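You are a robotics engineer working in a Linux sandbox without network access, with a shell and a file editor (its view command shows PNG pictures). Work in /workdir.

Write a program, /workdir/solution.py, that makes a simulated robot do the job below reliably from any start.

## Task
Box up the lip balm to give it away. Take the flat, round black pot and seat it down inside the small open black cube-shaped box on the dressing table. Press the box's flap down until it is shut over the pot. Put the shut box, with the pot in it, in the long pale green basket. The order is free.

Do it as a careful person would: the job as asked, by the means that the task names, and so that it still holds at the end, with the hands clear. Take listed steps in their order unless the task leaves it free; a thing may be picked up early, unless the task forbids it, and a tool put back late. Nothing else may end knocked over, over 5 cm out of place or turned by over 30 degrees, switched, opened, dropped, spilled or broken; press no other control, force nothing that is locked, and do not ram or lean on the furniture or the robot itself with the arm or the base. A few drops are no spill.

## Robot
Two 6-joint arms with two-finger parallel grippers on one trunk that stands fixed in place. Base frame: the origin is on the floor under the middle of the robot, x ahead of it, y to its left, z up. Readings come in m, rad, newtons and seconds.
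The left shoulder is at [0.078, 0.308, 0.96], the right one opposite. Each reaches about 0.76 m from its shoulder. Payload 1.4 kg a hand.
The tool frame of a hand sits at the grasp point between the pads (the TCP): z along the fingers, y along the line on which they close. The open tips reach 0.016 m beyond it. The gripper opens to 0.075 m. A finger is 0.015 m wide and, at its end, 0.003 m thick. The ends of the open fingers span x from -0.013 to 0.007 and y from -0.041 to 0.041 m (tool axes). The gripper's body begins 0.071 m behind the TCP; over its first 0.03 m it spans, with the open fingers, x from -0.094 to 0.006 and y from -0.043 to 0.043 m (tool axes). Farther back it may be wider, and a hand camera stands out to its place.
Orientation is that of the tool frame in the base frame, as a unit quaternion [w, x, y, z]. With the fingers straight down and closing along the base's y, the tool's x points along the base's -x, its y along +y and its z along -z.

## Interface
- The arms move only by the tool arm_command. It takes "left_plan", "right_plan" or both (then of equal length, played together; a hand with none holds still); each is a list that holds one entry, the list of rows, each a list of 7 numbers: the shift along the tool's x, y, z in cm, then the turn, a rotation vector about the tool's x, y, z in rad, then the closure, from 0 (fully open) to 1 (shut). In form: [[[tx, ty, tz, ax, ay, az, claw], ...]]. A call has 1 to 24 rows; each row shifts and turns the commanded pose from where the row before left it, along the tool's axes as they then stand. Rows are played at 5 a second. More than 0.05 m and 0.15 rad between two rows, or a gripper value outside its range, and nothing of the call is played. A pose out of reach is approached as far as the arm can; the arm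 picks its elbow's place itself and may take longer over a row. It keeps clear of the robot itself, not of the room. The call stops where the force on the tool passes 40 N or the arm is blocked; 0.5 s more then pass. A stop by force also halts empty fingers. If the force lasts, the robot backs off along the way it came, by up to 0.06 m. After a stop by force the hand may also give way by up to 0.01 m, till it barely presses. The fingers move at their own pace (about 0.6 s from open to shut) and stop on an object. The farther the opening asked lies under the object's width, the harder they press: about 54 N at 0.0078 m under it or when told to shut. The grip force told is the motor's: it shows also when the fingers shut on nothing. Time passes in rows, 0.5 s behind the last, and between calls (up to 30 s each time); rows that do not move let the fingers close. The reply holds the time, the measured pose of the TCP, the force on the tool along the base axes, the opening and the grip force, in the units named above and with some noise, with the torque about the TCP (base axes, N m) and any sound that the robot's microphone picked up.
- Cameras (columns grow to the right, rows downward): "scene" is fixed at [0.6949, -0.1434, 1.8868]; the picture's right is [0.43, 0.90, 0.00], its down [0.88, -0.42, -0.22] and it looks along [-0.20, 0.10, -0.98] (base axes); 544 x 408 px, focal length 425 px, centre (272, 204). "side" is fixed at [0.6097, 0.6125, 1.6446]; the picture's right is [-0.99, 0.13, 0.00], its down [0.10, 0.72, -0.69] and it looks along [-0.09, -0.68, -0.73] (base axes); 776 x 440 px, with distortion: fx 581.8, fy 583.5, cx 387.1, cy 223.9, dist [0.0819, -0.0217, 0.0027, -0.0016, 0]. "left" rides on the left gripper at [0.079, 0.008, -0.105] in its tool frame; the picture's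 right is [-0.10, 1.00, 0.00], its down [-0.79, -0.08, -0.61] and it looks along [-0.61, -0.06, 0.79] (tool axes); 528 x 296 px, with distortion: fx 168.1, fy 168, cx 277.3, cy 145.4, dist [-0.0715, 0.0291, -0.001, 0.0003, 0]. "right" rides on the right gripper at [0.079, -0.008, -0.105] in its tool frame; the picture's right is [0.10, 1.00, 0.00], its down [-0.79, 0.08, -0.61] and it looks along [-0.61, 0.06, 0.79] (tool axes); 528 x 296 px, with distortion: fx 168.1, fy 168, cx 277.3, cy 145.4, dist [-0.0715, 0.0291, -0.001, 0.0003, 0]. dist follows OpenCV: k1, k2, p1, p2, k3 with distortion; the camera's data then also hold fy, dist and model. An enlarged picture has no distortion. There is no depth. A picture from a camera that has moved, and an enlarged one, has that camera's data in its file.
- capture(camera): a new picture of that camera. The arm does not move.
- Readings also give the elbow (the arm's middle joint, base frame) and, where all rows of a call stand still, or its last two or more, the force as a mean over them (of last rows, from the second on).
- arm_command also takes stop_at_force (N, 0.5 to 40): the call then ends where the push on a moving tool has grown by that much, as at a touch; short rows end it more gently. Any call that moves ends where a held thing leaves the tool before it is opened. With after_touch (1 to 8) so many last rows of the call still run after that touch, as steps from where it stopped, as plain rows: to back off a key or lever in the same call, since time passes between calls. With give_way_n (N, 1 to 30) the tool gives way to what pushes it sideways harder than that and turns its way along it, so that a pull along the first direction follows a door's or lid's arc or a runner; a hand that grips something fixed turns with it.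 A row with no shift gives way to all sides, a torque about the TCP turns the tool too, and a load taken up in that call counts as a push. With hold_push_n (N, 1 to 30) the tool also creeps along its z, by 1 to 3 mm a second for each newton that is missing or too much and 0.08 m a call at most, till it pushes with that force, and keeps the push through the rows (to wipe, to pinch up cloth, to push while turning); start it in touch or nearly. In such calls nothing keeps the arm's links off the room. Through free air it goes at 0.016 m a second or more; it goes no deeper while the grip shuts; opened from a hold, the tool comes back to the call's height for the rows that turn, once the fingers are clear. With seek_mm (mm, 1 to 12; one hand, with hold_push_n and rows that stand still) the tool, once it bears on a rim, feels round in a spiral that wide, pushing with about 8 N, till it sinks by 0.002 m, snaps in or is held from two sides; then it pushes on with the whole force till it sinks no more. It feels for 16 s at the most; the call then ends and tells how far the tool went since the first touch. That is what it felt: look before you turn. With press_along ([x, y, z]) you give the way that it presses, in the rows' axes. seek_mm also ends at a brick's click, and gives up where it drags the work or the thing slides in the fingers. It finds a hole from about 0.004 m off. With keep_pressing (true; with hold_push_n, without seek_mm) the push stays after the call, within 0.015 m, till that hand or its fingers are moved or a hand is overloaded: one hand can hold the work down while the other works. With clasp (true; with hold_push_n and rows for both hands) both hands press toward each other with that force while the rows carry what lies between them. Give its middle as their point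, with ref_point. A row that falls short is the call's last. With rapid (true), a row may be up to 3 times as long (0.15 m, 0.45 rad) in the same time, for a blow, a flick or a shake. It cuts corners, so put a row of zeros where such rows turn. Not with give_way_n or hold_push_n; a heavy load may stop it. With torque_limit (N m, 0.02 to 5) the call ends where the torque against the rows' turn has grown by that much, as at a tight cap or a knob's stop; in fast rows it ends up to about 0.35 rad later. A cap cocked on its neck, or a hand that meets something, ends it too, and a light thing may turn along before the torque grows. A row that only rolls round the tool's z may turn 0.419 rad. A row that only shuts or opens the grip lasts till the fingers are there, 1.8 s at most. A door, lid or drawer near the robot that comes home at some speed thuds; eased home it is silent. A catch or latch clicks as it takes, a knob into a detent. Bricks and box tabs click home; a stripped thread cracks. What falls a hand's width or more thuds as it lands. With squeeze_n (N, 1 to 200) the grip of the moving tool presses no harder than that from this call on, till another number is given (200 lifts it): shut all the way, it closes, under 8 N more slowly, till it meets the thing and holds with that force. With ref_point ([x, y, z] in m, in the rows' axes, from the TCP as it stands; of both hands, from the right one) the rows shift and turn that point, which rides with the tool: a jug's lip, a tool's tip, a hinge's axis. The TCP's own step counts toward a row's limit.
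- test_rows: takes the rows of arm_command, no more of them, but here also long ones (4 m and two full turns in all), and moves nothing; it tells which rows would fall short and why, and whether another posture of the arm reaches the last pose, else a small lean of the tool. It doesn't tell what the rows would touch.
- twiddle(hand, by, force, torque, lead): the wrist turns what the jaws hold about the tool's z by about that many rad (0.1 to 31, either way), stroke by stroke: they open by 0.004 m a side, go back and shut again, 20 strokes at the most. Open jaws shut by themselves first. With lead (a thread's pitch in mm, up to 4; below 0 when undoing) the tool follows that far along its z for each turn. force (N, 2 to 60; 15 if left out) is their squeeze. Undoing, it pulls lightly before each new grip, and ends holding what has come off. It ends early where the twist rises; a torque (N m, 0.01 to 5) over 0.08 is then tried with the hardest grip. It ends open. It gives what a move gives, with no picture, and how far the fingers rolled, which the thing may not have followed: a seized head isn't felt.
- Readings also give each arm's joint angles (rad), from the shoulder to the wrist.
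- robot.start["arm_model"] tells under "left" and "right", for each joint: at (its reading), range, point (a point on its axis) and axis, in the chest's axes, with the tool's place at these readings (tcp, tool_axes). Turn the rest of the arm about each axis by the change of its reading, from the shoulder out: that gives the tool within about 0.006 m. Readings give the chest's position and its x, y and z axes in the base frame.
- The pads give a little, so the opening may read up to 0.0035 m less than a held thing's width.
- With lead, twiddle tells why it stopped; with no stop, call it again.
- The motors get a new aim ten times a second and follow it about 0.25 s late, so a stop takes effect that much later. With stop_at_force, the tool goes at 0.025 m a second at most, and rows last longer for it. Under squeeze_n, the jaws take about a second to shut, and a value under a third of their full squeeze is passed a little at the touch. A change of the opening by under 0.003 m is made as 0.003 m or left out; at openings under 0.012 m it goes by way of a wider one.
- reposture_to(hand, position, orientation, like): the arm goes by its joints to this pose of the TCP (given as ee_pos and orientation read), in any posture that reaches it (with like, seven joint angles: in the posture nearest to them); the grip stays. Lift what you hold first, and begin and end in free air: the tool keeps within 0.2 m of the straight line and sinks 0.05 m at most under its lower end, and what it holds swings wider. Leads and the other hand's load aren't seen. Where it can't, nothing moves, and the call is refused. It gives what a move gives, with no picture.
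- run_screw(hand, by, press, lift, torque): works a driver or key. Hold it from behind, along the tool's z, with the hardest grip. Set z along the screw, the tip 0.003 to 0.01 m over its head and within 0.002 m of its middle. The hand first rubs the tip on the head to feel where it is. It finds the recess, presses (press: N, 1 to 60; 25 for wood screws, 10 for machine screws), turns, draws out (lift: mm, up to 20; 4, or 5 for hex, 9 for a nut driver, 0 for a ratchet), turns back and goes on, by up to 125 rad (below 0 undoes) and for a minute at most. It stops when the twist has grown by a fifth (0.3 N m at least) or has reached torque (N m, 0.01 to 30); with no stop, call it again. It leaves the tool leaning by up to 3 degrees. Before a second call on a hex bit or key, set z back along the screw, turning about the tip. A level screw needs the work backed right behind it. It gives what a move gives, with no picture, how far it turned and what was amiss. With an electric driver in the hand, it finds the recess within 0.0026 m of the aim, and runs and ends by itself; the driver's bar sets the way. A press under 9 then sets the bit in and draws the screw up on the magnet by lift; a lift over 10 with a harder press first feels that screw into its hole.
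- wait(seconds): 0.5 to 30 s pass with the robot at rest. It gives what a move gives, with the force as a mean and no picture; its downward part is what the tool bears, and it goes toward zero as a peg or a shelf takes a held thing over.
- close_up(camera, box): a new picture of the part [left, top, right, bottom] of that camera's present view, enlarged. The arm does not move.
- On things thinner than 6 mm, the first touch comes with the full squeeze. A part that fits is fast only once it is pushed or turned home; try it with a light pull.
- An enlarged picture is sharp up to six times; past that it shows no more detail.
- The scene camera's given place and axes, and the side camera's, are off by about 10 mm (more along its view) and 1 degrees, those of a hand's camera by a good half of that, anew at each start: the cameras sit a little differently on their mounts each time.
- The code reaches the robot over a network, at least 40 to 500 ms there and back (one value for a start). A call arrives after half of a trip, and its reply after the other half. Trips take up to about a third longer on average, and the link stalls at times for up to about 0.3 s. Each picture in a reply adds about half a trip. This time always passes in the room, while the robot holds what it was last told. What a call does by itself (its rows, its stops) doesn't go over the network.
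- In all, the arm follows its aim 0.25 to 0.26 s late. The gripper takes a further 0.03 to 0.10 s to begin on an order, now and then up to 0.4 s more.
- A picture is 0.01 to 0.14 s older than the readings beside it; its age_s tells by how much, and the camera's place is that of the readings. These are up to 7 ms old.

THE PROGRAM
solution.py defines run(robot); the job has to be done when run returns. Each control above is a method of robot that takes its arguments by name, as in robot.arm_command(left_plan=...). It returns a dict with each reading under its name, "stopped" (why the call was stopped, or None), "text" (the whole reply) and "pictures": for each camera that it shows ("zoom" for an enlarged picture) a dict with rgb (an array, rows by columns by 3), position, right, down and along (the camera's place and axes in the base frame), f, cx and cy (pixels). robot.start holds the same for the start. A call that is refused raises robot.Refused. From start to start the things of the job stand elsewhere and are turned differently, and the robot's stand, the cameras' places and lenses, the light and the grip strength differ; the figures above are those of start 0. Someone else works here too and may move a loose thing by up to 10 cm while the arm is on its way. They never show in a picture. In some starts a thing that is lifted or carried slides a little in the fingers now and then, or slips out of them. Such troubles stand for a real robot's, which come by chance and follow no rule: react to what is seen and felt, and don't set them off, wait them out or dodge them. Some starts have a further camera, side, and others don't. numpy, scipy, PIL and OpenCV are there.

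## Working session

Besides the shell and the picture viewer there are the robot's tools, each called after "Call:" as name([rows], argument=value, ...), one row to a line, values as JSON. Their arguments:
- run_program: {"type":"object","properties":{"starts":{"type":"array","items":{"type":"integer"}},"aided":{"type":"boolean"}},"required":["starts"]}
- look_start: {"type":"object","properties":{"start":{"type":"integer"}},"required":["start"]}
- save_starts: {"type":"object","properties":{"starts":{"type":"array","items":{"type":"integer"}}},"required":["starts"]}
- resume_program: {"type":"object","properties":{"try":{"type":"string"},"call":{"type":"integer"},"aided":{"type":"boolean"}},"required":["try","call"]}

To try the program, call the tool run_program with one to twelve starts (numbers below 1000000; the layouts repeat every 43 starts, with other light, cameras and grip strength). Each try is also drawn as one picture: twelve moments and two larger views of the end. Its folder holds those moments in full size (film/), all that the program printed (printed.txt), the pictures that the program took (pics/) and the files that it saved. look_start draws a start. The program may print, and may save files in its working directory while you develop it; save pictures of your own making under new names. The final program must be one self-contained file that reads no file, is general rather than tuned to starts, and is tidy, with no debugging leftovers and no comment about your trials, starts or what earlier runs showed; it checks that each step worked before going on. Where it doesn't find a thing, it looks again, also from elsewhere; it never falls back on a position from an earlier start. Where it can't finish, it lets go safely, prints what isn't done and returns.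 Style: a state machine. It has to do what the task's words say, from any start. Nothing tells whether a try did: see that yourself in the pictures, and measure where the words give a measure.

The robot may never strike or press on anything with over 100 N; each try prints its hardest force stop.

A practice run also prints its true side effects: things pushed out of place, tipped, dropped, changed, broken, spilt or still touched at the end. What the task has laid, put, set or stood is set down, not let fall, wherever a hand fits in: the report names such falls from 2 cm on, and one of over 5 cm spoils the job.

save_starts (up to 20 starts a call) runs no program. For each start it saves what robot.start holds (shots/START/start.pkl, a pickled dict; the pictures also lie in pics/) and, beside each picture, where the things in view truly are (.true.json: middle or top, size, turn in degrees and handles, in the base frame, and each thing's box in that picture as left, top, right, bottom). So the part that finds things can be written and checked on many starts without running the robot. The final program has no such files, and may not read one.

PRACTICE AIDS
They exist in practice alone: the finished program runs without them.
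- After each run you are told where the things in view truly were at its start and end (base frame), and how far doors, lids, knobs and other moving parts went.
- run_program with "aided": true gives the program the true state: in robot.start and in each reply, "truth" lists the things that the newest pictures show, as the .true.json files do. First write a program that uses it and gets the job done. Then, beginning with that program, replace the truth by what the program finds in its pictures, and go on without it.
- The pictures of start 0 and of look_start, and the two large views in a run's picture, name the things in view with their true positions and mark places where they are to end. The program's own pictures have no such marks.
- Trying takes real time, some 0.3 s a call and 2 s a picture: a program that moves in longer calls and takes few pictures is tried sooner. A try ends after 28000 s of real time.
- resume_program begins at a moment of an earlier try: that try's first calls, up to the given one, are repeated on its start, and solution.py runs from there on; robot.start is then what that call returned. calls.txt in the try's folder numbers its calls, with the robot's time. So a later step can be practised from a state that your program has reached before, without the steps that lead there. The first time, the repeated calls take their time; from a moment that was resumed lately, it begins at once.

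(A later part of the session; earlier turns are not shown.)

```bash
cd /workdir && cat src/30_arm.py src/40_survey.py src/45_table.py
```

```text
# ----------------------------------------------------------------------- arm

UPPER_ARM, FOREARM, FOREARM_BEND = 0.264, np.hypot(0.245, 0.06), np.arctan2(0.06, 0.245)
WRIST_TO_TCP = np.array([0.044, 0, 0.1663])
JOINT_LOW = np.array([-2.58, -1.535, 0.035, -1.535, 0.035, -2.059])
JOINT_HIGH = np.array([3.01, 2.059, 3.054, 1.535, 3.106, 2.059])
ROW_UNITS = np.array([100, 100, 100, 1, 1, 1])
ROW_GRAIN = np.array([100, 100, 100, 1000, 1000, 1000])
# How far each joint trails its command, going down and going up.
JOINT_LAG = np.array([[-4, -14, -12, -8, -5, -5], [4, 14, 6, 8, 5, 5]]) / 1000
SHOULDER = np.eye(6)[1]
HOP = np.array([0.042, 0.042, 0.042, 0.02, 0.015, 0.01, 0.005, 0, 0, 0])
PARKED = np.array([-0.8, 0.1, 1.72, 1.32, np.pi / 2, 0])


class Arm:
    """One arm with its gripper and camera, moved in the map's frame.

    `error` holds six joint offsets and a shift that turn the readings into the
    true pose on the map; a Kalman filter learns them from what the camera sees."""

    def __init__(self, robot, name):
        self.robot, self.name = robot, name
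        self.side = 1 if name == "left" else -1
        self.base = np.array(robot.start["chest position"]) + [0.06, 0.3 * self.side, 0]
        self.read(robot.start)
        self.aim = self.forward(self.q)
        self.lead, self.hopping = np.zeros(6), False
        self.closure, self.clicked = 0.0, False
        self.mount = inverse(self.aim) @ camera_pose(robot.start["pictures"][name])
        self.calibrated = False
        self.forget()

    def forget(self):
        self.error, self.seen_at = np.zeros(9), None
        self.doubt = np.diag([0.015, 0.02, 0.02, 0.03, 0.03, 0.03, 0.022, 0.022, 0.004]) ** 2

    def read(self, reply):
        self.opening = reply[self.name + "_grip_width"]
        self.q = np.array(reply[self.name + "_joint angles"])[[0, 1, 3, 4, 5, 6]]
        axes = Rotation.from_quat(np.roll(reply[self.name + "_orientation"], -1)).as_matrix()
        self.sharpen(frame(axes, reply[self.name + "_ee_pos"]))

    def sharpen(self, pose):
        """Refine the joint angles with a reading of the tool's pose, which is steadier."""
        weight = np.array([10, 10, 10, 1, 1, 1])
        miss, J = slopes(lambda q: to_step(inverse(pose) @ self.forward(q)) * weight, self.q)
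        self.q = self.q - np.linalg.solve(J.T @ J + np.eye(6), J.T @ miss)

    def forward(self, q):
        q = np.moveaxis(q, -1, 0)
        R = turn(2, -self.side * q[0])
        p = self.base + R @ [0.02, 0, 0]
        for angle, link in ((q[1], [0, 0, UPPER_ARM]), (q[2] - np.pi / 2, [0.245, 0, 0.06]),
                            (q[3] - np.pi / 2, [0, 0, -0.074])):
            R = R @ turn(1, angle)
            p = p + R @ link
        R = R @ turn(0, self.side * (q[4] - np.pi / 2)) @ turn(2, self.side * q[5]) @ tool_axes(0, 0)
        return frame(R, p + R @ WRIST_TO_TCP)

    def backward(self, T):
        """Joint angles for poses, and the room (m) left to the arm's limits; below 0 is out of reach."""
        R = T[..., :3, :3]
        wrist = T[..., :3, 3] - R @ WRIST_TO_TCP - self.base
        swing = np.arctan2(wrist[..., 1], wrist[..., 0])
        M = turn(2, -swing) @ R @ tool_axes(0, 0)
        tilt = np.arctan2(M[..., 0, 2], M[..., 2, 2])
        out = np.hypot(wrist[..., 0], wrist[..., 1]) - 0.02 + 0.074 * np.sin(tilt)
        up = wrist[..., 2] + 0.074 * np.cos(tilt)
        span = np.hypot(out, up)
        bend = np.arccos(np.clip((span ** 2 - UPPER_ARM ** 2 - FOREARM ** 2) / (2 * UPPER_ARM * FOREARM), -1, 1))
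        shoulder = np.arctan2(out, up) - np.arctan2(FOREARM * np.sin(bend), UPPER_ARM + FOREARM * np.cos(bend))
        elbow = bend + FOREARM_BEND
        q = np.stack([-self.side * swing, shoulder, elbow, tilt + np.pi - shoulder - elbow,
                      np.pi / 2 - self.side * np.arcsin(np.clip(M[..., 1, 2], -1, 1)),
                      self.side * np.arctan2(M[..., 1, 0], M[..., 1, 1])], -1)
        slack = np.minimum(q - JOINT_LOW, JOINT_HIGH - q).min(-1)
        return q, np.minimum(UPPER_ARM + FOREARM - 0.003 - span, 0.2 * (slack - 0.05))

    def pose_at(self, q, error=None):
        error = self.error if error is None else error
        return moved(self.forward(q + error[:6]), error[6:])

    def joints_for(self, T):
        q, room = self.backward(moved(T, -self.error[6:]))
        return q - self.error[:6], room

    def bearing(self, places):
        return np.arctan2(places[..., 1] - self.base[1], places[..., 0] - self.base[0])

    def above(self, T, height):
        """A higher pose, leaning a little more so that it stays within reach."""
        swing = turn(2, self.bearing(T[..., :3, 3]))
        lean = swing @ turn(1, -1.1 * height) @ np.swapaxes(swing, -1, -2)
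        return frame(lean @ T[..., :3, :3], T[..., :3, 3] + [0, 0, height])

    @property
    def pose(self):
        return self.pose_at(self.q)

    def command(self, aims, **options):
        """Send tool poses, as the arm itself reckons them, row by row."""
        for first in range(0, len(aims), 24):
            rows = []
            for aim in aims[first:first + 24]:
                row = np.round(to_step(inverse(self.aim) @ aim) * ROW_UNITS * ROW_GRAIN) / ROW_GRAIN
                rows.append([*row.tolist(), self.closure])
                self.aim = self.aim @ from_step(row / ROW_UNITS)
            reply = self.robot.arm_command(**{self.name + "_plan": [rows]}, **options)
            self.read(reply)
            self.clicked |= "click" in reply["text"]
            if reply["stopped"]:
                self.aim, self.lead, self.hopping = self.forward(self.q), np.zeros(6), False
                raise Trouble(f"the {self.name} arm was stopped: {reply['stopped']}")

    def run_joints(self, goals, pace=0.03):
        """Go through joint angles, leading each moving joint by what it trails."""
        rows, last = [], self.q
        for goal in goals:
            change = goal - last
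            self.lead = np.where(abs(change) < 3e-4, self.lead, np.where(change > 0, JOINT_LAG[1], JOINT_LAG[0]))
            travel = np.linalg.norm(self.forward(goal)[:3, 3] - self.forward(last)[:3, 3])
            count = int(max(abs(change).sum() / 0.16, travel / pace)) + 1
            rows += [last + change * (i + 1) / count + self.lead for i in range(count)]
            last = goal
        aims, previous = [], self.aim
        for aim in self.forward(np.array(rows)):
            step = to_step(inverse(previous) @ aim)
            too_long = np.linalg.norm(step[:3]) > 0.048 or np.linalg.norm(step[3:]) > 0.145
            aims += list(straight(previous, aim, 0.03)) if too_long else [aim]
            previous = aim
        self.command(aims + [previous] * 2)
        self.lead, self.hopping = rows[-1] - self.q, False

    def follow(self, poses, pace=0.03):
        goals, room = self.joints_for(poses)
        if room.min() < -0.003:
            raise Trouble(f"a pose is out of the {self.name} arm's reach")
        self.run_joints(goals, pace)

    def descend(self, goal):
        """Get over the goal early, then come straight down onto it."""
        height = self.pose[2, 3] - goal[2, 3]
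        self.follow(np.array([self.above(goal, h) for h in np.linspace(0.8 * height, 0, int(abs(height) / 0.007) + 2)]))

    def rise(self, height):
        """Go straight up, or as nearly so as the reach allows."""
        start = self.pose
        goals, room = self.joints_for(np.array([self.above(start, h) for h in np.arange(0.01, height + 0.005, 0.01)]))
        self.run_joints(goals if room.min() > -0.003 else [self.q - SHOULDER * height / 0.55])

    def steer(self, point, target):
        """The change of shoulder and wrist that brings a point of the tool onto a target."""
        now, J = slopes(lambda q: carry(self.pose_at(q), point[None])[0], self.q)
        change = np.zeros(6)
        change[[1, 3, 4]] = np.linalg.solve(J[:, [1, 3, 4]], target - now)
        return change

    def aim_joints(self, aims):
        self.command(list(self.forward(np.array(aims))))
        self.lead = aims[-1] - self.q

    def settle(self, point, target, within, tries, short=0):
        """Bring a point of the tool to where `short` more of the shoulder takes it onto a target.
        Small steps stick, so the hand hops and lands anew, aiming off by part of its last miss.
        Returns whether it stood right already."""
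        for count in range(tries):
            miss = self.steer(point, target) - SHOULDER * short
            if 0.2 * abs(miss[3:5]).max() < within and abs(miss[1]) < 0.0045:
                return count == 0
            aim = self.q + (self.lead + 0.65 * miss if self.hopping else SHOULDER * JOINT_LAG[1] + miss)
            self.aim_joints([aim - SHOULDER * up for up in HOP])
            self.hopping = True
        return False

    def dip(self, angle):
        """Lower the hand by the shoulder alone, which keeps the wrist as it is."""
        self.aim_joints([self.q + self.lead + SHOULDER * angle * part for part in (0.35, 0.7, 1, 1, 1)])

    def grip(self, opening, squeeze=200):
        self.closure = float(np.clip(1 - opening / FULL_OPENING, 0, 1))
        self.command([self.aim] * 8, squeeze_n=squeeze)

    def view(self, point, span):
        """A close-up of a point (in the tool's frame), seen in the tool's frame."""
        return View(enlarge(self.robot, self.name, self.mount, point, span), self.mount)

    def calibrate(self):
        """Find how the camera really sits, from the open fingers against a light ground."""
        view = self.view([-0.008, 0, -0.003], 0.1)
        nothing = np.zeros(view.tone.shape, "u1")
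        shape = finger_shape(self.opening)
        roots = view.paint([Part(np.vstack(finger_sections(self.opening, side)[3:])) for side in (-1, 1)], 3)

        def from_camera(_):
            return placed(inverse(self.mount), shape)

        fits = []
        for scale in (0.88, 0.94, 1, 1.06, 1.12):
            _, pose = match(view, shape, np.eye(4), nothing, 0.02, (scale,))
            fits.append(fit(view, from_camera, pose @ self.mount, 0, [0.02] * 3 + [0.007] * 3 + [1e-6], roots))
        found = max(filter(None, fits), key=lambda f: f.hits, default=None)
        if found and found.share > 0.55:
            self.mount = self.mount @ inverse(found.pose) @ self.mount
            self.calibrated = True

    def learn(self, found, pose, spread):
        """Square a thing's pose in the tool's frame with its pose on the map, known to
        `spread`. Returns its bettered pose, or None if the two cannot be squared."""
        if self.seen_at is not None:
            change = abs(self.q - self.seen_at)
            self.doubt += np.diag(np.r_[0.002 + 0.03 * change, [0.0005 + 0.008 * change[:3].sum()] * 3]) ** 2
        self.seen_at = self.q
        miss, J = slopes(lambda e: to_step(inverse(pose) @ self.pose_at(self.q, e) @ found.pose), self.error)
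        mapped = np.diag(spread) ** 2
        gain = np.linalg.inv(J @ self.doubt @ J.T + found.doubt + np.diag([0.0002] * 3 + [0.008] * 3) ** 2 + mapped)
        if miss @ gain @ miss > 50:
            return None
        self.error = self.error - self.doubt @ J.T @ gain @ miss
        self.doubt = self.doubt - self.doubt @ J.T @ gain @ J @ self.doubt
        return pose @ from_step(mapped @ gain @ miss)


# -------------------------------------------------------------------- survey

CELL, MAP_LOW, MAP_HIGH = 0.004, np.array([0.3, -0.7]), np.array([1.0, 0.6])
CELLS = np.stack(np.meshgrid(*map(np.arange, MAP_LOW, MAP_HIGH, [CELL] * 2), indexing="ij"), -1)


def from_above(view, image, z):
    """A picture laid out on the map's cells at the level z."""
    return view.sample(image, view.project(np.dstack([CELLS, np.full(CELLS.shape[:2], z)])), 0)


def patches(mask):
    """The outlines of a mask's patches, the largest first."""
    found = cv2.findContours(mask.astype("u1"), cv2.RETR_EXTERNAL, cv2.CHAIN_APPROX_NONE)[0]
    return sorted((outline[:, 0] for outline in found), key=cv2.contourArea, reverse=True)


def distances(mask):
    """Each cell's distance from a mask, below 0 inside it."""
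    outside, inside = (cv2.distanceTransform(m.astype("u1"), cv2.DIST_L2, 5) for m in (mask == 0, mask != 0))
    return np.where(mask, 0.5 - inside, np.minimum(outside, 200) - 0.5) * CELL


def look_up(field, points):
    """A field over the map's cells, read at any points."""
    cells = np.moveaxis((points[..., :2] - MAP_LOW) / CELL, -1, 0)
    return map_coordinates(field, cells, order=1, mode="nearest")


def roughness(view):
    """How fast the brightness changes, against what grain and soft shadows make."""
    level = np.log(cv2.GaussianBlur(view.tone, (0, 0), 0.9) + 8)
    change = np.hypot(*np.gradient(level))
    return change / (0.012 + 2.5 * np.median(change[view.tone > np.percentile(view.tone, 60)]))


def greenness(view, blur):
    """How much greener each pixel is than the light ones mostly are."""
    red, green, blue = np.log(cv2.GaussianBlur(view.rgb.astype("f"), (0, 0), blur) + 8).transpose(2, 0, 1)
    tint = green - 0.65 * red - 0.35 * blue
    return (tint - np.median(tint[view.tone > np.percentile(view.tone, 60)])) * (view.darkness() < 0.5)


def table_top(view):
    """How far each cell lies beyond the table's front edge, where floor turns to light top."""
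    light = from_above(view, ((greenness(view, 1.2) > -0.07) & (view.darkness() == 0)).astype("f"), TABLE)
    ys = np.linspace(-0.4, 0.4, 100)
    xs, leans = grid(np.arange(0.35, 0.8, 0.002), np.linspace(-0.08, 0.08, 17))
    lines = np.stack(np.broadcast_arrays(xs[:, None] + leans[:, None] * ys, ys), -1)
    steps = sum(look_up(light, lines + [d, 0]) - look_up(light, lines - [d, 0]) for d in (0.003, 0.01, 0.025))
    best = steps.mean(1).argmax()
    return CELLS @ [1, -leans[best]] - xs[best]


def find_rectangle(field, half, bands):
    """Where a rectangle fits a field best. Each band (from, to, weight) runs along its sides."""
    offsets = np.stack(np.meshgrid(*[np.arange(-45, 46) * CELL] * 2, indexing="ij"), -1)
    best = -np.inf, None
    for yaw in np.radians(np.arange(0, 180, 2)):
        beyond = (abs(offsets @ turn(2, yaw)[:2, :2]) - half).max(-1)
        masks = [((beyond > low) & (beyond < high), weight) for low, high, weight in bands]
        scores = cv2.filter2D(field, -1, sum(mask * weight / mask.sum() for mask, weight in masks))
        if scores.max() > best[0]:
            best = scores.max(), upright(*CELLS.reshape(-1, 2)[scores.argmax()], TABLE, yaw)
    return best


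def find_green_basket(view, top):
    tint = np.clip(from_above(view, greenness(view, 1.2), TABLE + 0.04), -0.02, 0.06) * top
    return find_rectangle(tint, GREEN_HALF, [(-1, 0, 1), (0, 0.02, -1)])


def find_white_basket(view, top):
    slots = np.clip(from_above(view, roughness(view), TABLE + 0.03), 0, 4) * top
    return find_rectangle(slots, WHITE_HALF, [(-0.018, 0.002, 1), (0.006, 0.02, -0.5), (-0.05, -0.022, -0.5)])


def dark_spots(view, top):
    """Places on the table where something small and black stands."""
    dark = from_above(view, view.darkness(), TABLE + 0.025) > 0.25
    for patch in patches(cv2.morphologyEx(dark.astype("u1"), cv2.MORPH_OPEN, np.ones((5, 5)))):
        middle, size, _ = cv2.minAreaRect(patch)
        if 0.018 < min(size) * CELL and max(size) * CELL < 0.11 and top[round(middle[1]), round(middle[0])]:
            yield np.r_[MAP_LOW + CELL * np.array(middle[::-1]), TABLE]


class Thing:
    """A thing on the map. Its frame lies in the middle of its base."""

    angle, span, freedom = 0.0, 0.09, (0.1, 1e-4)
    spread = np.array([0.0015, 0.0015, 0, 0, 0, 0.02])

    def __init__(self, pose):
        self.pose = pose

    @property
    def place(self):
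        return self.pose[:3, 3]

    def fit(self, view, pose, angle, covered, spread, tilt=0.05):
        """Find the thing in a view, within about `spread` of a guess."""
        scales = (0.9, 0.95, 1, 1.05, 1.1) if spread > 0.012 else (1,)
        pose = match(view, self.shape_at(angle), pose, covered, spread, scales)[1]
        return fit(view, self.shape_at, pose, angle, [2 * spread] * 3 + [tilt, tilt, *self.freedom], covered)


class Pot(Thing):
    name, height, shape_at, freedom = "pot", POT_HEIGHT, staticmethod(pot_shape), (1e-4, 1e-4)
    spread = np.array([0.0015, 0.0015, 0, 0, 0, 10])

    def blocks(self):
        return [block(self.pose, [-POT_RADIUS, -POT_RADIUS, 0], [POT_RADIUS, POT_RADIUS, POT_HEIGHT])]


class Box(Thing):
    name, height, shape_at, freedom = "box", 0.06, staticmethod(box_shape), (0.1, 0.06)
    angle, span = FLAP_OPEN, 0.115
    # While the hinge's side is in doubt: how well each side fits the scene camera's picture.
    votes = None

    def blocks(self):
        return box_blocks(self.pose, self.angle)


class Basket(Thing):
    name, height, shape_at, span = "basket", 0.08, staticmethod(basket_shape), 0.22
    spread = np.array([0.006, 0.006, 0, 0, 0, 0.04])

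    def fit(self, view, pose, angle, covered, spread, tilt=0.05):
        view.tone = np.clip(120 - 1600 * greenness(view, 1.5), 20, 140).astype("f")
        return super().fit(view, pose, angle, covered, spread, tilt)


def block(pose, low, high):
    return inverse(pose), (np.array(high) + low) / 2, (np.array(high) - low) / 2


def box_blocks(pose, angle, hollow=False):
    """The box's flap, and its body or just its side walls, as blocks to keep clear of."""
    along, out = flap_axes(angle)
    flap = frame(np.array([along, [0, -1, 0], out]).T, HINGE)
    spans = [(-0.035, WALL_WIDTH - BOX_HALF), (BOX_HALF - WALL_WIDTH, 0.035)] if hollow else [(-BOX_HALF, BOX_HALF)]
    return [block(pose @ flap, [0, -BOX_HALF, -0.002], [FLAP_LENGTH, BOX_HALF, 0.001])] + [
        block(pose, [-BOX_HALF, low, 0], [BOX_HALF, high, BOX_HEIGHT]) for low, high in spans]


def beyond_rim(pose, half, points):
    """How far points lie outside a basket's rim, seen from above."""
    local = abs((points[..., :2] - pose[:2, 3]) @ pose[:2, :2]) - half
    return np.maximum(local[..., 0], local[..., 1])


class Table:
    """The table with its baskets and clutter, as the scene camera shows them."""

    def __init__(self, view):
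        self.inward = table_top(view)
        top = self.inward > 0
        (green, green_pose), (white, white_pose) = find_green_basket(view, top), find_white_basket(view, top)
        self.basket = Basket(green_pose) if green > 0.02 else None
        self.others = [(white_pose, WHITE_HALF)] if white > 1 else []
        self.rough = (from_above(view, roughness(view) + 9 * view.darkness(), TABLE + 0.01) > 2.5) & (self.inward > 0.02)
        self.seen = from_above(view, np.ones_like(view.tone), TABLE) > 0.5
        self.spots = list(dark_spots(view, top))
        self.clutter = None

    @property
    def baskets(self):
        return self.others + [(self.basket.pose, GREEN_HALF)]

    def mark_clutter(self, things):
        """Whatever else shows on the table, besides the baskets and these things."""
        rough = self.rough | ~self.seen
        for pose, half in self.baskets:
            rough = rough & (beyond_rim(pose, half, CELLS) > 0.03)
        for thing in things:
            rough = rough & (np.linalg.norm(CELLS - thing.place[:2], axis=-1) > 0.07)
        self.clutter = distances(cv2.morphologyEx(rough.astype("u1"), cv2.MORPH_OPEN, np.ones((2, 2))))

    def floor_at(self, place):
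        inside = any(beyond_rim(pose, half, place) < 0 for pose, half in self.baskets)
        return TABLE + BASKET_FLOOR * inside

    def free_around(self, places):
        """How much bare table there is around places."""
        rims = [beyond_rim(pose, half, places) for pose, half in self.baskets]
        return np.min([look_up(self.inward, places), look_up(self.clutter, places), *rims], 0)

    def gaps(self, points, blocks):
        """How near sets of points (..., n, 3) come to the table, each basket and each block."""
        height = points[..., 2] - TABLE
        gaps = [np.minimum(np.maximum(height, -0.01 - look_up(self.inward, points)),
                           np.maximum(height - 0.02, look_up(self.clutter, points)))]
        for pose, half in self.baskets:
            out = beyond_rim(pose, half, points)
            wall = 0.011 - 0.005 * np.minimum(height / BASKET_HEIGHT, 1)
            gaps.append(np.maximum(np.maximum(out, -out - wall), height - BASKET_HEIGHT))
        for back, middle, half in blocks:
            local = abs(points @ back[:3, :3].T + back[:3, 3] - middle) - half
            gaps.append(np.maximum(np.maximum(local[..., 0], local[..., 1]), local[..., 2]))
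        return np.stack([gap.min(-1) for gap in gaps], -1)
```

```bash
cd /workdir && cat src/50_plan.py src/x_log.py mk.sh; cat runs/014_start4/out.txt
```

```text
# ------------------------------------------------------------------ planning
# A plan's cost grows as reach and clearance get tight; it is infinite where they give out.

Plan = namedtuple("Plan", "cost arm grip width goal", defaults=[np.inf, None, None, None, None])
PITCHES = np.radians([10, 20, 25, 30, 35, 40, 45, 50, 55, 60, 65])
SWINGS = np.radians(np.arange(-60, 61, 10))
SKEWS = np.radians([0, -10, 10, -20, 20])
ONE_MOVE = 1.5
POT_DEPTH = 0.011
SPARE, LET_GO = 0.028, 0.008
POT_HOVER, BOX_HOVER, BASKET_HOVER = 0.05, 0.035, 0.07
LOADS = {"pot": corners([-POT_RADIUS, POT_RADIUS], [-0.013, 0.013], [0, POT_HEIGHT]),
         "box": corners([-BOX_HALF, 0, BOX_HALF], [-BOX_HALF, 0, BOX_HALF], [0, BOX_HEIGHT])}


def hand_points(opening):
    """Points all over the fingers, the gripper's body and its camera."""
    levels = np.array([16, 13, 7, 1, -5, -11, -20, -29, -38, -50, -62]) / 1000
    _, front, back, inner, outer = (np.interp(-levels, -FINGER[:, 0], column) for column in FINGER.T)
    fingers = [np.stack([front + (back - front) * part, side * (opening / 2 + face), levels], 1)
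               for part in (0, 0.3, 0.65, 1) for face in (inner, outer) for side in (-1, 1)]
    body = corners([-0.094, -0.045, 0.006], np.linspace(-1, 1, 5) * (opening / 2 + 0.03), [-0.071, -0.1])
    stalk = corners([0.02, 0.04, 0.06], [-0.01, 0.01], [-0.116])
    camera = corners([0.073, 0.097], [-0.019, 0, 0.019], [-0.129, -0.105])
    return np.vstack(fingers + [body, stalk, camera])


def hand_at(x, y, z, heading, pitch):
    """The tool's pose with the fingertips' lowest corner at this place."""
    R = tool_axes(heading, pitch)
    return frame(R, np.stack(np.broadcast_arrays(x, y, z), -1) - R @ FINGERTIP)


def pitch_of(T):
    return np.arccos(np.clip(-T[..., 2, 2], -1, 1))


def pinch(margin, plenty):
    return np.where(margin > 0.0015, np.maximum(plenty / np.maximum(margin, 0.0015) - 1, 0), np.inf)


def cheapest(plans):
    return min(plans, key=lambda plan: plan.cost, default=Plan())


def pot_grip(heading, pitch):
    return hand_at(-0.0015 * np.cos(heading), -0.0015 * np.sin(heading), POT_HEIGHT - POT_DEPTH, heading, pitch)


def box_grips(width):
    """Kinds of grip across the box or on one wall, heading along x, and a cost for each."""
    if width == WALL_WIDTH:
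        pitch, height, inset = grid(PITCHES, [0.029, 0.032], [0, 0.004, 0.008])
        return hand_at(inset, 0, height, 0, pitch), (pitch / 1.2) ** 2 + height * 60
    pitch, height, inset = grid(PITCHES, [0.018, 0.026, 0.032], [-0.008, 0, 0.008])
    liking = (pitch / 1.2) ** 2 + ((height - 0.022) / 0.012) ** 2 + (inset / 0.012) ** 2
    return hand_at(inset, 0, height, 0, pitch), liking


def flap_path(angle):
    """Where the fingertip goes, in the box's frame: behind the flap and round with it till it is shut."""
    arc = [HINGE + 0.037 * flap_axes(a)[0] for a in np.linspace(angle, 0, int(angle / 0.2) + 2)]
    behind = flap_axes(angle)[1]
    return np.array([arc[0] + 0.018 * np.r_[behind[:2], max(behind[2], 0.1)]] + arc)


class Planner:
    def __init__(self, table):
        self.table, self.placings = table, {}

    def rate(self, arm, poses, points, blocks, hover, plenty=0.012):
        """The cost of coming down to each of these poses from `hover` above it."""
        poses = np.stack([arm.above(poses, hover * part) for part in (0, 0.3, 1)], 1)
        cost = pinch(arm.joints_for(poses)[1].min(1), plenty)
        for some in np.array_split(np.flatnonzero(cost < np.inf), len(cost) // 300 + 1):
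            gaps = self.table.gaps(carry(poses[some], points), blocks)
            cost[some] += pinch(gaps.min(1), 0.01).sum(1)
        return cost + (wrap(yaw_of(poses[:, 0]) + np.pi - arm.bearing(poses[:, 0, :3, 3])) / 1.2) ** 2

    def route(self, arm, goal, points, blocks):
        """Joint angles on the way to a goal, with the shoulder raised no more than it takes to keep clear."""
        best = -np.inf, None
        for first, last in sorted(zip(*grid(*[[0, 0.04, 0.08, 0.13, 0.2, 0.3]] * 2)), key=sum):
            stops = np.array([arm.q, arm.q - SHOULDER * first, goal - SHOULDER * last, goal])
            poses = arm.pose_at(np.vstack([np.linspace(a, b, n) for a, b, n in zip(stops, stops[1:], (5, 40, 5))]))
            gaps = self.table.gaps(carry(poses, points), blocks)
            away = np.linalg.norm(poses[:, None, :2, 3] - poses[[0, -1], :2, 3], axis=-1)
            needed = np.minimum((gaps[[0, -1]] + 0.15 * away[..., None]).min(1), 0.022)
            best = max(best, ((gaps - needed).min(), stops[1:]), key=lambda pair: pair[0])
            if best[0] > -0.002:
                break
        return best[1]

    @staticmethod
    def vantage(arm, place, way):
        """A pose from which the hand's camera has a good view of a place; there are three ways."""
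        back, height, pitch, swing = [(0.09, 0.13, 0.5, 0), (0.05, 0.15, 0.3, 0.5), (0.12, 0.12, 0.65, -0.5)][way]
        heading, more = arm.bearing(place) + swing, np.arange(0, 0.3, 0.01)
        poses = hand_at(place[0] - (back + more) * np.cos(heading), place[1] - (back + more) * np.sin(heading),
                        TABLE + height, heading, pitch + more)
        return poses[np.minimum(arm.joints_for(poses)[1], 0.012).argmax()]

    def take_pot(self, arm, pot, blocks):
        """The best grip on the pot for each pitch."""
        swing, pitch = grid(SWINGS, PITCHES)
        grips = pot_grip(arm.bearing(pot[:3, 3]) + swing - yaw_of(pot), pitch)
        cost = self.rate(arm, pot @ grips, hand_points(POT_WIDTH + SPARE), blocks, POT_HOVER)
        cost = (cost + ((pitch - 0.5) / 0.5) ** 2).reshape(len(SWINGS), -1)
        return cost.min(0), grips.reshape(cost.shape + (4, 4))[cost.argmin(0), np.arange(len(PITCHES))]

    def seat_pot(self, arm, box, angle, pitches=PITCHES):
        """The best way down into the box, as a heading in the box's frame, for each pitch."""
        swing, pitch = grid(SWINGS, pitches)
        heading = arm.bearing(box[:3, 3]) + swing - yaw_of(box)
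        poses = box @ raised(pot_grip(heading, pitch), BOX_HEIGHT + POT_DEPTH - POT_HEIGHT + 0.002)
        cost = self.rate(arm, poses, hand_points(POT_WIDTH + LET_GO), box_blocks(box, angle)[:1], 0.065, 0.02)
        cost = (cost + 2 * swing ** 2).reshape(len(SWINGS), -1)
        return cost.min(0), heading.reshape(cost.shape)[cost.argmin(0), 0]

    def pack(self, arm, takings, box, angle):
        cost = takings[0] + 2 * self.seat_pot(arm, box, angle)[0]
        return Plan(cost.min(), arm, takings[1][cost.argmin()], POT_WIDTH)

    def shut(self, arm, box, angle):
        """How to hold the closed fingers that press the flap down; `grip` is their path."""
        swing, pitch = grid(SWINGS[::2], PITCHES[1:])
        tips = flap_path(angle)
        paths = hand_at(*tips.T, (arm.bearing(box[:3, 3]) + swing - yaw_of(box))[:, None], pitch[:, None])
        points = hand_points(0.002)
        cost = np.maximum(self.rate(arm, box @ paths[:, 0], points, box_blocks(box, angle), BOX_HOVER),
                          self.rate(arm, box @ paths[:, -1], points, [], BOX_HOVER)) + ((pitch - 0.5) / 0.5) ** 2
        return Plan(cost.min(), arm, paths[cost.argmin()])

    def take_box(self, arm, box, angle, blocks, extra=0):
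        """The best grip on the box for each face and pitch. From the side, an open
        flap is in the way of a grip across the box, so the front wall is pinched."""
        plans = []
        for face in range(4):
            width = WALL_WIDTH if face % 2 and angle > 0 else BOX_WIDTH
            kinds, liking = box_grips(width)
            grips = upright((width - BOX_WIDTH) / 2, 0, 0, face * np.pi / 2 + SKEWS) @ kinds[:, None]
            cost = self.rate(arm, box @ grips.reshape(-1, 4, 4), hand_points(width + SPARE),
                             box_blocks(box, angle, width == WALL_WIDTH) + blocks, BOX_HOVER)
            cost = cost.reshape(len(kinds), -1) + (liking + extra)[:, None] + (SKEWS / 0.14) ** 2
            for c, poses in zip(cost.reshape(len(PITCHES), -1), grips.reshape(len(PITCHES), -1, 4, 4)):
                plans.append(Plan(c.min(), arm, poses[c.argmin()], width))
        return [plan for plan in plans if plan.cost < np.inf]

    def put_in_basket(self, arm, grip):
        """Where in the basket, in its frame, the box is best set down with this grip."""
        along, side, askew, drop = grid(np.linspace(-0.075, 0.075, 7), np.arange(4) * np.pi / 2,
                                        np.radians([0, -9, 9]), [0, 0.012])
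        goals = upright(along, 0, BASKET_FLOOR + drop, side + askew)
        load = carry(inverse(grip), np.maximum(LOADS["box"], [-1, -1, 0.012]))
        points = np.vstack([hand_points(BOX_WIDTH + LET_GO), load])
        cost = self.rate(arm, self.table.basket.pose @ goals @ grip, points, [], BASKET_HOVER) + 250 * drop
        return Plan(cost.min(), arm, grip, BOX_WIDTH, goals[cost.argmin()])

    def deliver(self, arm, box):
        if arm not in self.placings:
            self.placings[arm] = np.array([self.put_in_basket(arm, grip).cost for grip in box_grips(BOX_WIDTH)[0]])
        if self.placings[arm].min() == np.inf:
            return Plan()
        return cheapest(self.take_box(arm, box, 0, [], self.placings[arm]))

    @property
    def least_placing(self):
        return min((cost.min() for cost in self.placings.values()), default=0)

    def work_left(self, arms, takings, box, angle):
        """The cost of the rest of the job, were the box to stand here."""
        cost = cheapest(self.pack(arm, takings[arm], box, angle) for arm in takings).cost if takings else 0
        if cost < np.inf and angle > 0:
            cost += cheapest(self.shut(arm, box, angle) for arm in arms).cost
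        return cost + cheapest(self.deliver(arm, box) for arm in arms).cost if cost < np.inf else cost

    def stands(self, arms, takings):
        """Poses for the box on bare table, and a rough cost of working on it there."""
        x, y, yaw = grid(np.arange(0.36, 0.75, 0.015), np.arange(-0.4, 0.4, 0.02), np.radians(np.arange(0, 360, 15)))
        poses = upright(x, y, TABLE, yaw)
        places = poses[:, :3, 3]
        free = self.table.free_around(places)
        rough = 2 * pinch(free - 0.037, 0.02) + np.maximum(0.1 - free, 0) * 10
        for arm in arms:
            rough = rough + (np.maximum(np.linalg.norm(places[:, :2] - arm.base[:2], axis=1) - 0.54, 0) / 0.06) ** 2
        if takings:
            packer = min(takings, key=lambda arm: takings[arm][0].min())
            rough = rough + (wrap(yaw - packer.bearing(places)) / 0.7) ** 2
        return poses[rough < 40], rough[rough < 40]

    def move_box(self, arms, takings, box, angle, blocks):
        grips = [plan for arm in arms for plan in self.take_box(arm, box, angle, blocks)]
        return self.best_stand(arms, takings, grips, angle, blocks) if grips else Plan()

    def best_stand(self, arms, takings, grips, angle, blocks):
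        """Where to carry the box with one of these grips, for the rest of the job to go best."""
        goals, rough = self.stands(arms, takings)
        estimate = np.array([plan.cost + pinch(plan.arm.joints_for(goals @ plan.grip)[1], 0.012) for plan in grips])
        points, plans = {width: hand_points(width + SPARE) for width in (BOX_WIDTH, WALL_WIDTH)}, []
        for index in np.argsort(estimate.min(0) + rough)[:600]:
            goal = goals[index]
            carrying = cheapest(
                Plan(cost + self.rate(arm, (goal @ grip)[None], points[width], blocks, BOX_HOVER)[0], arm, grip, width, goal)
                for cost, arm, grip, width, _ in (grips[i] for i in estimate[:, index].argsort()[:5]))
            if carrying.cost < np.inf:
                # A poor stand is no dead end: the box can be moved on from there.
                rest = min(self.work_left(arms, takings, goal, angle), self.least_placing + ONE_MOVE * 3 + rough[index])
                plans.append(carrying._replace(cost=carrying.cost + rough[index] / 2 + rest))
            if len(plans) == 20:
                break
        return cheapest(plans)


# ---- dev logging (not part of the final program)
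import pickle,sys,time,traceback
np.set_printoptions(precision=1,suppress=True,linewidth=200)
U=np.array([1000,1000,1000,57.3,57.3,57.3]); IMS=[]; LOG=[]; DEV={'truth':{}}
def draw(view,shape,pose,covered):
    im=(255*(view.rgb/255)**.6).astype('u1').copy()
    try:
        w,n=outline(view,shape,pose,covered); P=view.project(carry(pose,w@np.vstack([p.points for p in shape]))); o,c=find_edges(view,P,n,2.5)
        for p,oo,cc in zip(P,o,c): cv2.circle(im,(int(p[0]+.5),int(p[1]+.5)),1,(0,255,0) if cc and abs(oo)<.9 else (255,0,0) if cc else (0,100,255),-1)
    except Exception as e: pass
    return im
def note(im,text):
    im=cv2.resize(im,(int(im.shape[1]*222/im.shape[0]),222),interpolation=cv2.INTER_AREA)[:,:396].copy(); cv2.putText(im,f'{len(IMS)} {text}',(4,14),0,.5,(255,255,0),1); IMS.append(im)
def dump():
    for k in range(0,len(IMS),30):
        ims=IMS[k:k+30]; M=np.zeros((222*((len(ims)+4)//5),396*5,3),'u1')
        for i,im in enumerate(ims): M[222*(i//5):222*(i//5+1),396*(i%5):396*(i%5)+im.shape[1]]=im
        cv2.imwrite(f'm{k//30}.jpg',M[...,::-1])
    pickle.dump(LOG,open('log.pkl','wb'))
FITS=[]; _fit=fit
def fit(view,shape_at,pose,angle,spread,covered,*a):
    F=_fit(view,shape_at,pose,angle,spread,covered,*a); FITS.append((view,shape_at,pose,angle,covered,F)); return F
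def flush(tag):
    views=[]
    for f in FITS:
        if not any(f[0] is v for v in views): views.append(f[0])
    for v in views:
        fs=[f for f in FITS if f[0] is v]; b=max(fs,key=lambda f:f[5].share if f[5] else -1); F=b[5]
        print('    #%d %s'%(len(IMS),tag),' '.join('%.2f'%f[5].share if f[5] else '-' for f in fs),('hits %d fl %.0f sd %s'%(F.hits,np.degrees(F.angle),np.sqrt(np.diag(F.doubt))[:3]*1000)) if F else '')
        LOG.append(dict(n=len(IMS),tag=tag,jpg=cv2.imencode('.png',v.rgb)[1],f=v.f,c=v.centre+.5,pose=v.pose,cov=np.packbits(b[4]),guess=[(f[2],f[3]) for f in fs],fit=F and tuple(F),truth=dict(DEV['truth'])))
        note(draw(v,b[1](F.angle if F else b[3]),F.pose if F else b[2],b[4]),tag)
    FITS.clear()
def tr():
    T=DEV['truth']; return ' '.join('%s=%s'%(k.split()[-1],T[k].get('now') if 'flap' in k else (T[k].get('centre'),T[k].get('yaw'),T[k].get('tilt'))) for k in('lip balm pot','lip balm box','lip balm box flap') if k in T)
def dd(T,arm): return 'p%.0f sw%.0f'%(np.degrees(pitch_of(T)),np.degrees(wrap(yaw_of(T)+np.pi-arm.bearing(T[:3,3]))))
def hook(cls,name,before=None,after=None):
    f=getattr(cls,name)
    def g(self,*a,**k):
        if before: before(self,*a,**k)
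        try: r=f(self,*a,**k)
        except Exception as e:
            flush(name)
            if not getattr(e,'told',0): print('  !! %s in %s: %s'%(type(e).__name__,name,e)); e.told=1
            raise
        if after: after(self,r,*a,**k)
        return r
    g.__name__=name; setattr(cls,name,g)
for n in('survey','get_bearings','choose','move_box','fetch_pot','seat_pot','shut_flap','deliver','recover','give_up','finish'):
    hook(Job,n,lambda j,n=n:print(n.upper(),'t=%.0f real=%.0f'%(DEV.get('t',0),time.time()-DEV['t0']),('%s %.1f w=%s'%(j.plan.arm.name,j.plan.cost,j.plan.width)) if n in('move_box','fetch_pot','shut_flap','deliver') else ''))
def _id(j,r,*a):
    flush('scene'); print('  pot',r[0] and r[0].place*1000,'box',r[1] and (r[1].place*1000,round(np.degrees(yaw_of(r[1].pose))),r[1].votes*100),'|',tr())
hook(Job,'identify',after=_id)
hook(Arm,'calibrate',after=lambda a,r:flush('cal '+a.name))
hook(Job,'sight',after=lambda j,r,arm,th,*a:flush(arm.name[0]+' '+th.name))
hook(Arm,'learn',lambda a,F,M,sp:print('      miss',to_step(inverse(M)@a.pose@F.pose)*U,'yaw %.0f'%np.degrees(yaw_of(M))))
def _fl(j): DEV['h']=j.load.held
def _fl2(j,r):
    flush('held'); g=inverse(j.load.held); print('      slid',to_step(inverse(DEV['h'])@j.load.held)*U,'tip',carry(g,FINGERTIP[None])[0]*1000,'pitch %.0f'%np.degrees(pitch_of(g)),'w %.1f'%(j.load.arm.opening*1000),tr())
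hook(Job,'feel_load',_fl,_fl2)
hook(Job,'take',lambda j,p,th,h:print('  take',th.name,dd(th.pose@p.grip,p.arm),'tip',carry(p.grip,FINGERTIP[None])[0]*1000))
hook(Job,'set_down',lambda j,g,h,m:print('  set_down',g[:3,3]*1000,dd(g@inverse(j.load.held),j.load.arm)))
hook(Job,'let_go',lambda j,*a:print('  let_go at',(j.load.arm.pose@j.load.held)[:3,3]*1000,'in box',(inverse(j.box.pose)@j.load.arm.pose@j.load.held)[:3,3]*1000))
def _st(a,r,p,t,w,n,short=0): m=a.steer(p,t)-SHOULDER*short; print('      settle',r,np.array([m[3]*200,m[4]*200,m[1]*550]),'calls',DEV['n']-DEV['n0'])
hook(Arm,'settle',lambda a,*k:DEV.update(n0=DEV['n']),_st)
def _dip(a,r,x): j=DEV['job']; print('      dip %.1f'%(x*1000),'lead %.0f'%(a.lead[1]*1000),(inverse(j.box.pose)@a.pose@(j.load.held[:,3] if j.load else np.r_[FINGERTIP,1]))[:3]*1000,a.clicked)
hook(Arm,'dip',after=_dip)
def _lp(j,r): F=LOG[-1]['fit']; print('      lowered',r,F and to_step(inverse(F[0])@j.load.held)[:3]*1000,'box moved',F and to_step(inverse(j.box.pose)@j.load.arm.pose@F[0])*U,tr())
hook(Job,'lower_pot',after=_lp)
hook(Job,'over_box',after=lambda j,r:print('  over_box',dd(r,j.load.arm),'hinge rel %.0f'%np.degrees(wrap(yaw_of(j.box.pose)-yaw_of(r)-np.pi))))
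class Spy:
    def __init__(s,r): s.r=r; s.start=r.start; s.Refused=r.Refused
    def __getattr__(s,n):
        def g(**k):
            r=getattr(s.r,n)(**k); DEV['n']+=1
            if 't' in r: DEV['t']=r['t']
            if 'truth' in r and r.get('pictures'): DEV['truth']={t['name']:t for t in r['truth']}
            if n=='capture': LOG.append(dict(tag='capture',pic=r['pictures']['scene'],fit=None,truth=dict(DEV['truth'])))
            if n=='arm_command':
                ex=[l for l in r['text'].split('\n') if not l.startswith(('t:','left_','right_','chest')) and 'joints allow' not in l]
                if ex: print('   says',ex)
            return r
        return g
def run(robot):
    out=sys.stdout; sys.stdout=open('out.txt','w',buffering=1); DEV.update(t0=time.time(),n=0)
    try: DEV['job']=j=Job(Spy(robot)); j.run()
    except Exception: traceback.print_exc(file=sys.stdout)
    finally: flush('end'); dump(); print('setbacks',j.setbacks,'moves',j.moves,'delivered',j.delivered,'calls',DEV['n'],file=out)
#!/bin/bash
cd /workdir; ./build.sh 10_geom.py 20_vision.py 30_arm.py 40_survey.py 45_table.py 50_plan.py 60_job.py "$@" && python3 -c "import solution"
SURVEY t=0 real=0 
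    #0 scene 0.20 0.15 0.06 0.01 0.08 hits 40 fl 105 sd [ 8.3  4.8 20.9]
    #1 scene 0.08 0.06 0.10 0.07 0.14 hits 15 fl 0 sd [ 0.7  6.1 10.9]
    #2 scene 0.60 0.47 0.32 0.44 0.19 hits 112 fl 105 sd [1.3 0.4 4. ]
    #3 scene 0.17 0.21 0.10 0.06 0.13 hits 37 fl 97 sd [4.2 3.7 7.2]
    #4 scene 0.00 0.00 0.01 0.03 0.56 hits 55 fl 0 sd [0.8 2.2 5.2]
  pot [621.7 237.2 752. ] box (array([552.1,  -5.4, 750. ]), -24, array([59.9, 47.3, 31.7, 44.3])) | pot=([0.63, 0.25, 0.764], -90.0, 0) box=([0.557, 0.004, 0.77], -114.0, 0) flap=105.0
GET_BEARINGS t=7 real=15 
    #5 cal right 0.17 0.75 0.75 0.76 0.22 hits 151 fl 0 sd [0.7 0.5 0.2]
    #6 r box 0.97 0.58 0.72 0.80 hits 140 fl 105 sd [0.3 0.5 0.5]
      miss [-1.1 16.1  5.5  2.2  0.6 -3.4] yaw -24
    #7 cal left 0.43 0.87 0.87 0.87 0.87 hits 215 fl 0 sd [0.7 0.3 0.2]
    #8 l box 0.95 hits 146 fl 106 sd [0.8 0.3 0.5]
      miss [-5.6 18.3 -8.5  0.2  2.6  2.3] yaw -25
SURVEY t=35 real=36 
    #9 scene 0.50 0.48 0.33 0.48 0.19 hits 116 fl 109 sd [1.2 0.5 3.8]
    #10 scene 0.00 0.03 0.00 0.03 0.55 hits 54 fl 0 sd [0.8 2.1 5.1]
  pot [621.7 237.2 752. ] box None | pot=([0.63, 0.25, 0.764], -90.0, 0) box=([0.557, 0.004, 0.77], -114.0, 0) flap=105.0
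  !! Trouble in survey: the box is not in sight
RECOVER t=35 real=41 
SURVEY t=35 real=41 
    #11 scene 0.58 0.48 0.30 0.45 0.19 hits 109 fl 106 sd [1.3 0.4 4. ]
    #12 scene 0.00 0.03 0.01 0.03 0.52 hits 51 fl 0 sd [0.9 2.7 6.2]
  pot [621.7 237.2 752. ] box (array([552. ,  -5.4, 750. ]), -24, array([58.3, 47.6, 29.8, 44.7])) | pot=([0.63, 0.25, 0.764], -90.0, 0) box=([0.557, 0.004, 0.77], -114.0, 0) flap=105.0
CHOOSE t=35 real=46 
FETCH_POT t=35 real=47 left 0.1 w=0.037
    #13 l box 0.98 hits 188 fl 106 sd [0.6 0.2 0.4]
      miss [-0.3  0.1  0.4  0.2  1.2 -0.2] yaw -24
    #14 l pot 0.96 hits 102 fl 0 sd [0.7 0.2 0.5]
      miss [ 7.3  4.1 -4.9  0.6 -0.5 -0. ] yaw -0
  take pot p35 sw0 tip [-1.5  0.2 16. ]
    #15 l pot 0.95 hits 116 fl 0 sd [0.5 0.2 0.3]
      miss [ 2.  -2.4  2.1  0.5  0.9  0. ] yaw -0
      settle False [-0.  -0.   0.2] calls 1
    #16 held 0.19 1.00 0.19 1.00 1.00 hits 99 fl 0 sd [0.5 0.1 0.3]
      slid [-0.6  0.   5.1  0.3  1.3 -0.1] tip [-1.   0.4 11.1] pitch 36 w 36.1 pot=([0.626, 0.251, 0.818], -89.0, 3) box=([0.557, 0.004, 0.77], -114.0, 0) flap=105.0
SEAT_POT t=68 real=76 
  over_box p36 sw-0 hinge rel 8
    #17 l box 0.97 hits 157 fl 105 sd [0.3 0.2 0.3]
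      miss [-6.5 -7.9  5.1 -0.5  0.7 -0.2] yaw -24
    #18 held 0.52 0.49 0.55 0.33 0.21 hits 53 fl 0 sd [0.6 0.1 0.2]
      slid [-0.   0.2 -0.  -0.1 -0.1 -0. ] tip [-1.   0.1 11.1] pitch 36 w 36.1 pot=([0.563, 0.004, 0.854], -116.0, 5) box=([0.557, 0.004, 0.77], -114.0, 0) flap=105.0
  over_box p36 sw0 hinge rel 8
    #19 l box 0.99 hits 152 fl 105 sd [0.3 0.2 0.2]
      miss [-0.1 -1.8  0.6 -0.1  0.3 -0.2] yaw -24
      settle False [-0.1  0.6  1.8] calls 5
    #20 l box 0.99 hits 156 fl 105 sd [0.3 0.2 0.2]
      miss [ 0.2  0.4  0.7 -0.2  0.2 -0.1] yaw -24
      settle False [ 0.2 -0.2  0.8] calls 3
    #21 l box 1.00 hits 160 fl 105 sd [0.3 0.2 0.2]
      miss [-0.3  0.4 -0.9 -0.   0.1  0. ] yaw -24
      settle True [0.3 0.3 1.6] calls 0
      dip 22.4 lead 6 [-1.1  1.1 35.3] False
    #22 l box 0.95 hits 139 fl 105 sd [0.4 0.2 0.2]
      lowered True [-0.8 -1.  31.9] box moved [-0.6  0.2 -0.  -0.2  0.1  0.1] pot=([0.555, 0.004, 0.794], -115.0, 0) box=([0.556, 0.004, 0.77], -114.0, 0) flap=105.0
  let_go at [550.3  -5.6 781.9] in box [-1.3 -0.7 31.9]
SURVEY t=109 real=137 
    #23 scene 0.70 0.46 0.45 0.53 0.25 hits 128 fl 105 sd [0.9 0.4 2.5]
  pot None box (array([552.4,  -2.8, 750. ]), -24, array([69.6, 45.9, 44.8, 52.7])) | pot=([0.557, 0.007, 0.763], -116.0, 0) box=([0.557, 0.006, 0.77], -114.0, 0) flap=105.0
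CHOOSE t=116 real=146 
SHUT_FLAP t=116 real=146 right 0.7 w=None
    #24 r box 0.99 hits 188 fl 105 sd [0.2 0.3 0.4]
      miss [ 0.5  0.5 -0.1  0.3 -0.1 -1.1] yaw -24
    #25 r box 0.96 hits 213 fl 105 sd [0.1 0.1 0.2]
      miss [-0.7  1.4  0.5 -0.1  0.4  0.2] yaw -24
   says ['heard: click']
    #26 r box 0.99 0.98 0.99 0.65 0.60 0.60 hits 158 fl 1 sd [0.2 0.2 0.2]
      miss [ 0.3  0.5  0.4  0.5 -0.3  0.3] yaw -24
CHOOSE t=141 real=166 
DELIVER t=141 real=166 right 1.3 w=0.0432
    #27 r basket 0.85 hits 122 fl 0 sd [0.2 0.7 0.5]
      miss [-5.8  2.2 -1.9  2.1 -0.1 -0.8] yaw 132
    #28 r box 1.00 hits 138 fl 1 sd [0.3 0.4 0.4]
      miss [-3.2  5.   0.6  1.3 -0.6  0.6] yaw -24
  take box p40 sw36 tip [ 0.  0. 26.]
    #29 r box 0.76 hits 117 fl 1 sd [0.3 0.6 0.3]
      miss [ 1.1 -1.1  0.2  0.1  0.2 -0. ] yaw -24
      settle True [ 1.1 -1.3  1.2] calls 0
    #30 held 0.65 0.67 0.65 0.46 0.75 hits 96 fl 0 sd [0.5 0.6 0.6]
      slid [-0.   0.3  0.5  1.8  0.   0. ] tip [ 0.2  1.3 27. ] pitch 39 w 42.6 pot=([0.556, 0.004, 0.788], -116.0, 1) box=([0.557, 0.003, 0.795], -114.0, 1) flap=0.0
    #31 r basket 0.78 hits 64 fl 0 sd [0.3 1.2 0.6]
      miss [-1.9 -0.3 -0.9  0.6  0.6 -1. ] yaw 131
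    #32 held 0.62 0.62 0.60 0.62 0.59 hits 101 fl -0 sd [0.3 0.4 0.2]
      slid [ 0.  -0.4 -0.2 -1.1  0.  -0. ] tip [ 0.1  1.2 27.2] pitch 40 w 42.9 pot=([0.665, -0.089, 0.832], -149.0, 2) box=([0.665, -0.09, 0.839], -148.0, 2) flap=0.0
  set_down [661.9 -99.6 752. ] p40 sw14
  let_go at [ 660.5 -101.2  753.3] in box [0.  0.  1.3]
SURVEY t=183 real=214 
    #33 scene 0.18 0.15 0.16 0.16 0.15 hits 47 fl -0 sd [0.5 0.9 5.9]
  pot None box None | pot=([0.665, -0.092, 0.766], -150.0, 0) box=([0.665, -0.093, 0.773], -149.0, 0) flap=-0.0
FINISH t=190 real=224 
Done: the pot is in the shut box, and the box is in the green basket.
```

View /workdir/runs/014_start0/m1.jpg

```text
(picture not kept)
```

View /workdir/runs/014_start0/m0.jpg

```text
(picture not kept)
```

View /workdir/runs/014_start4/m0.jpg

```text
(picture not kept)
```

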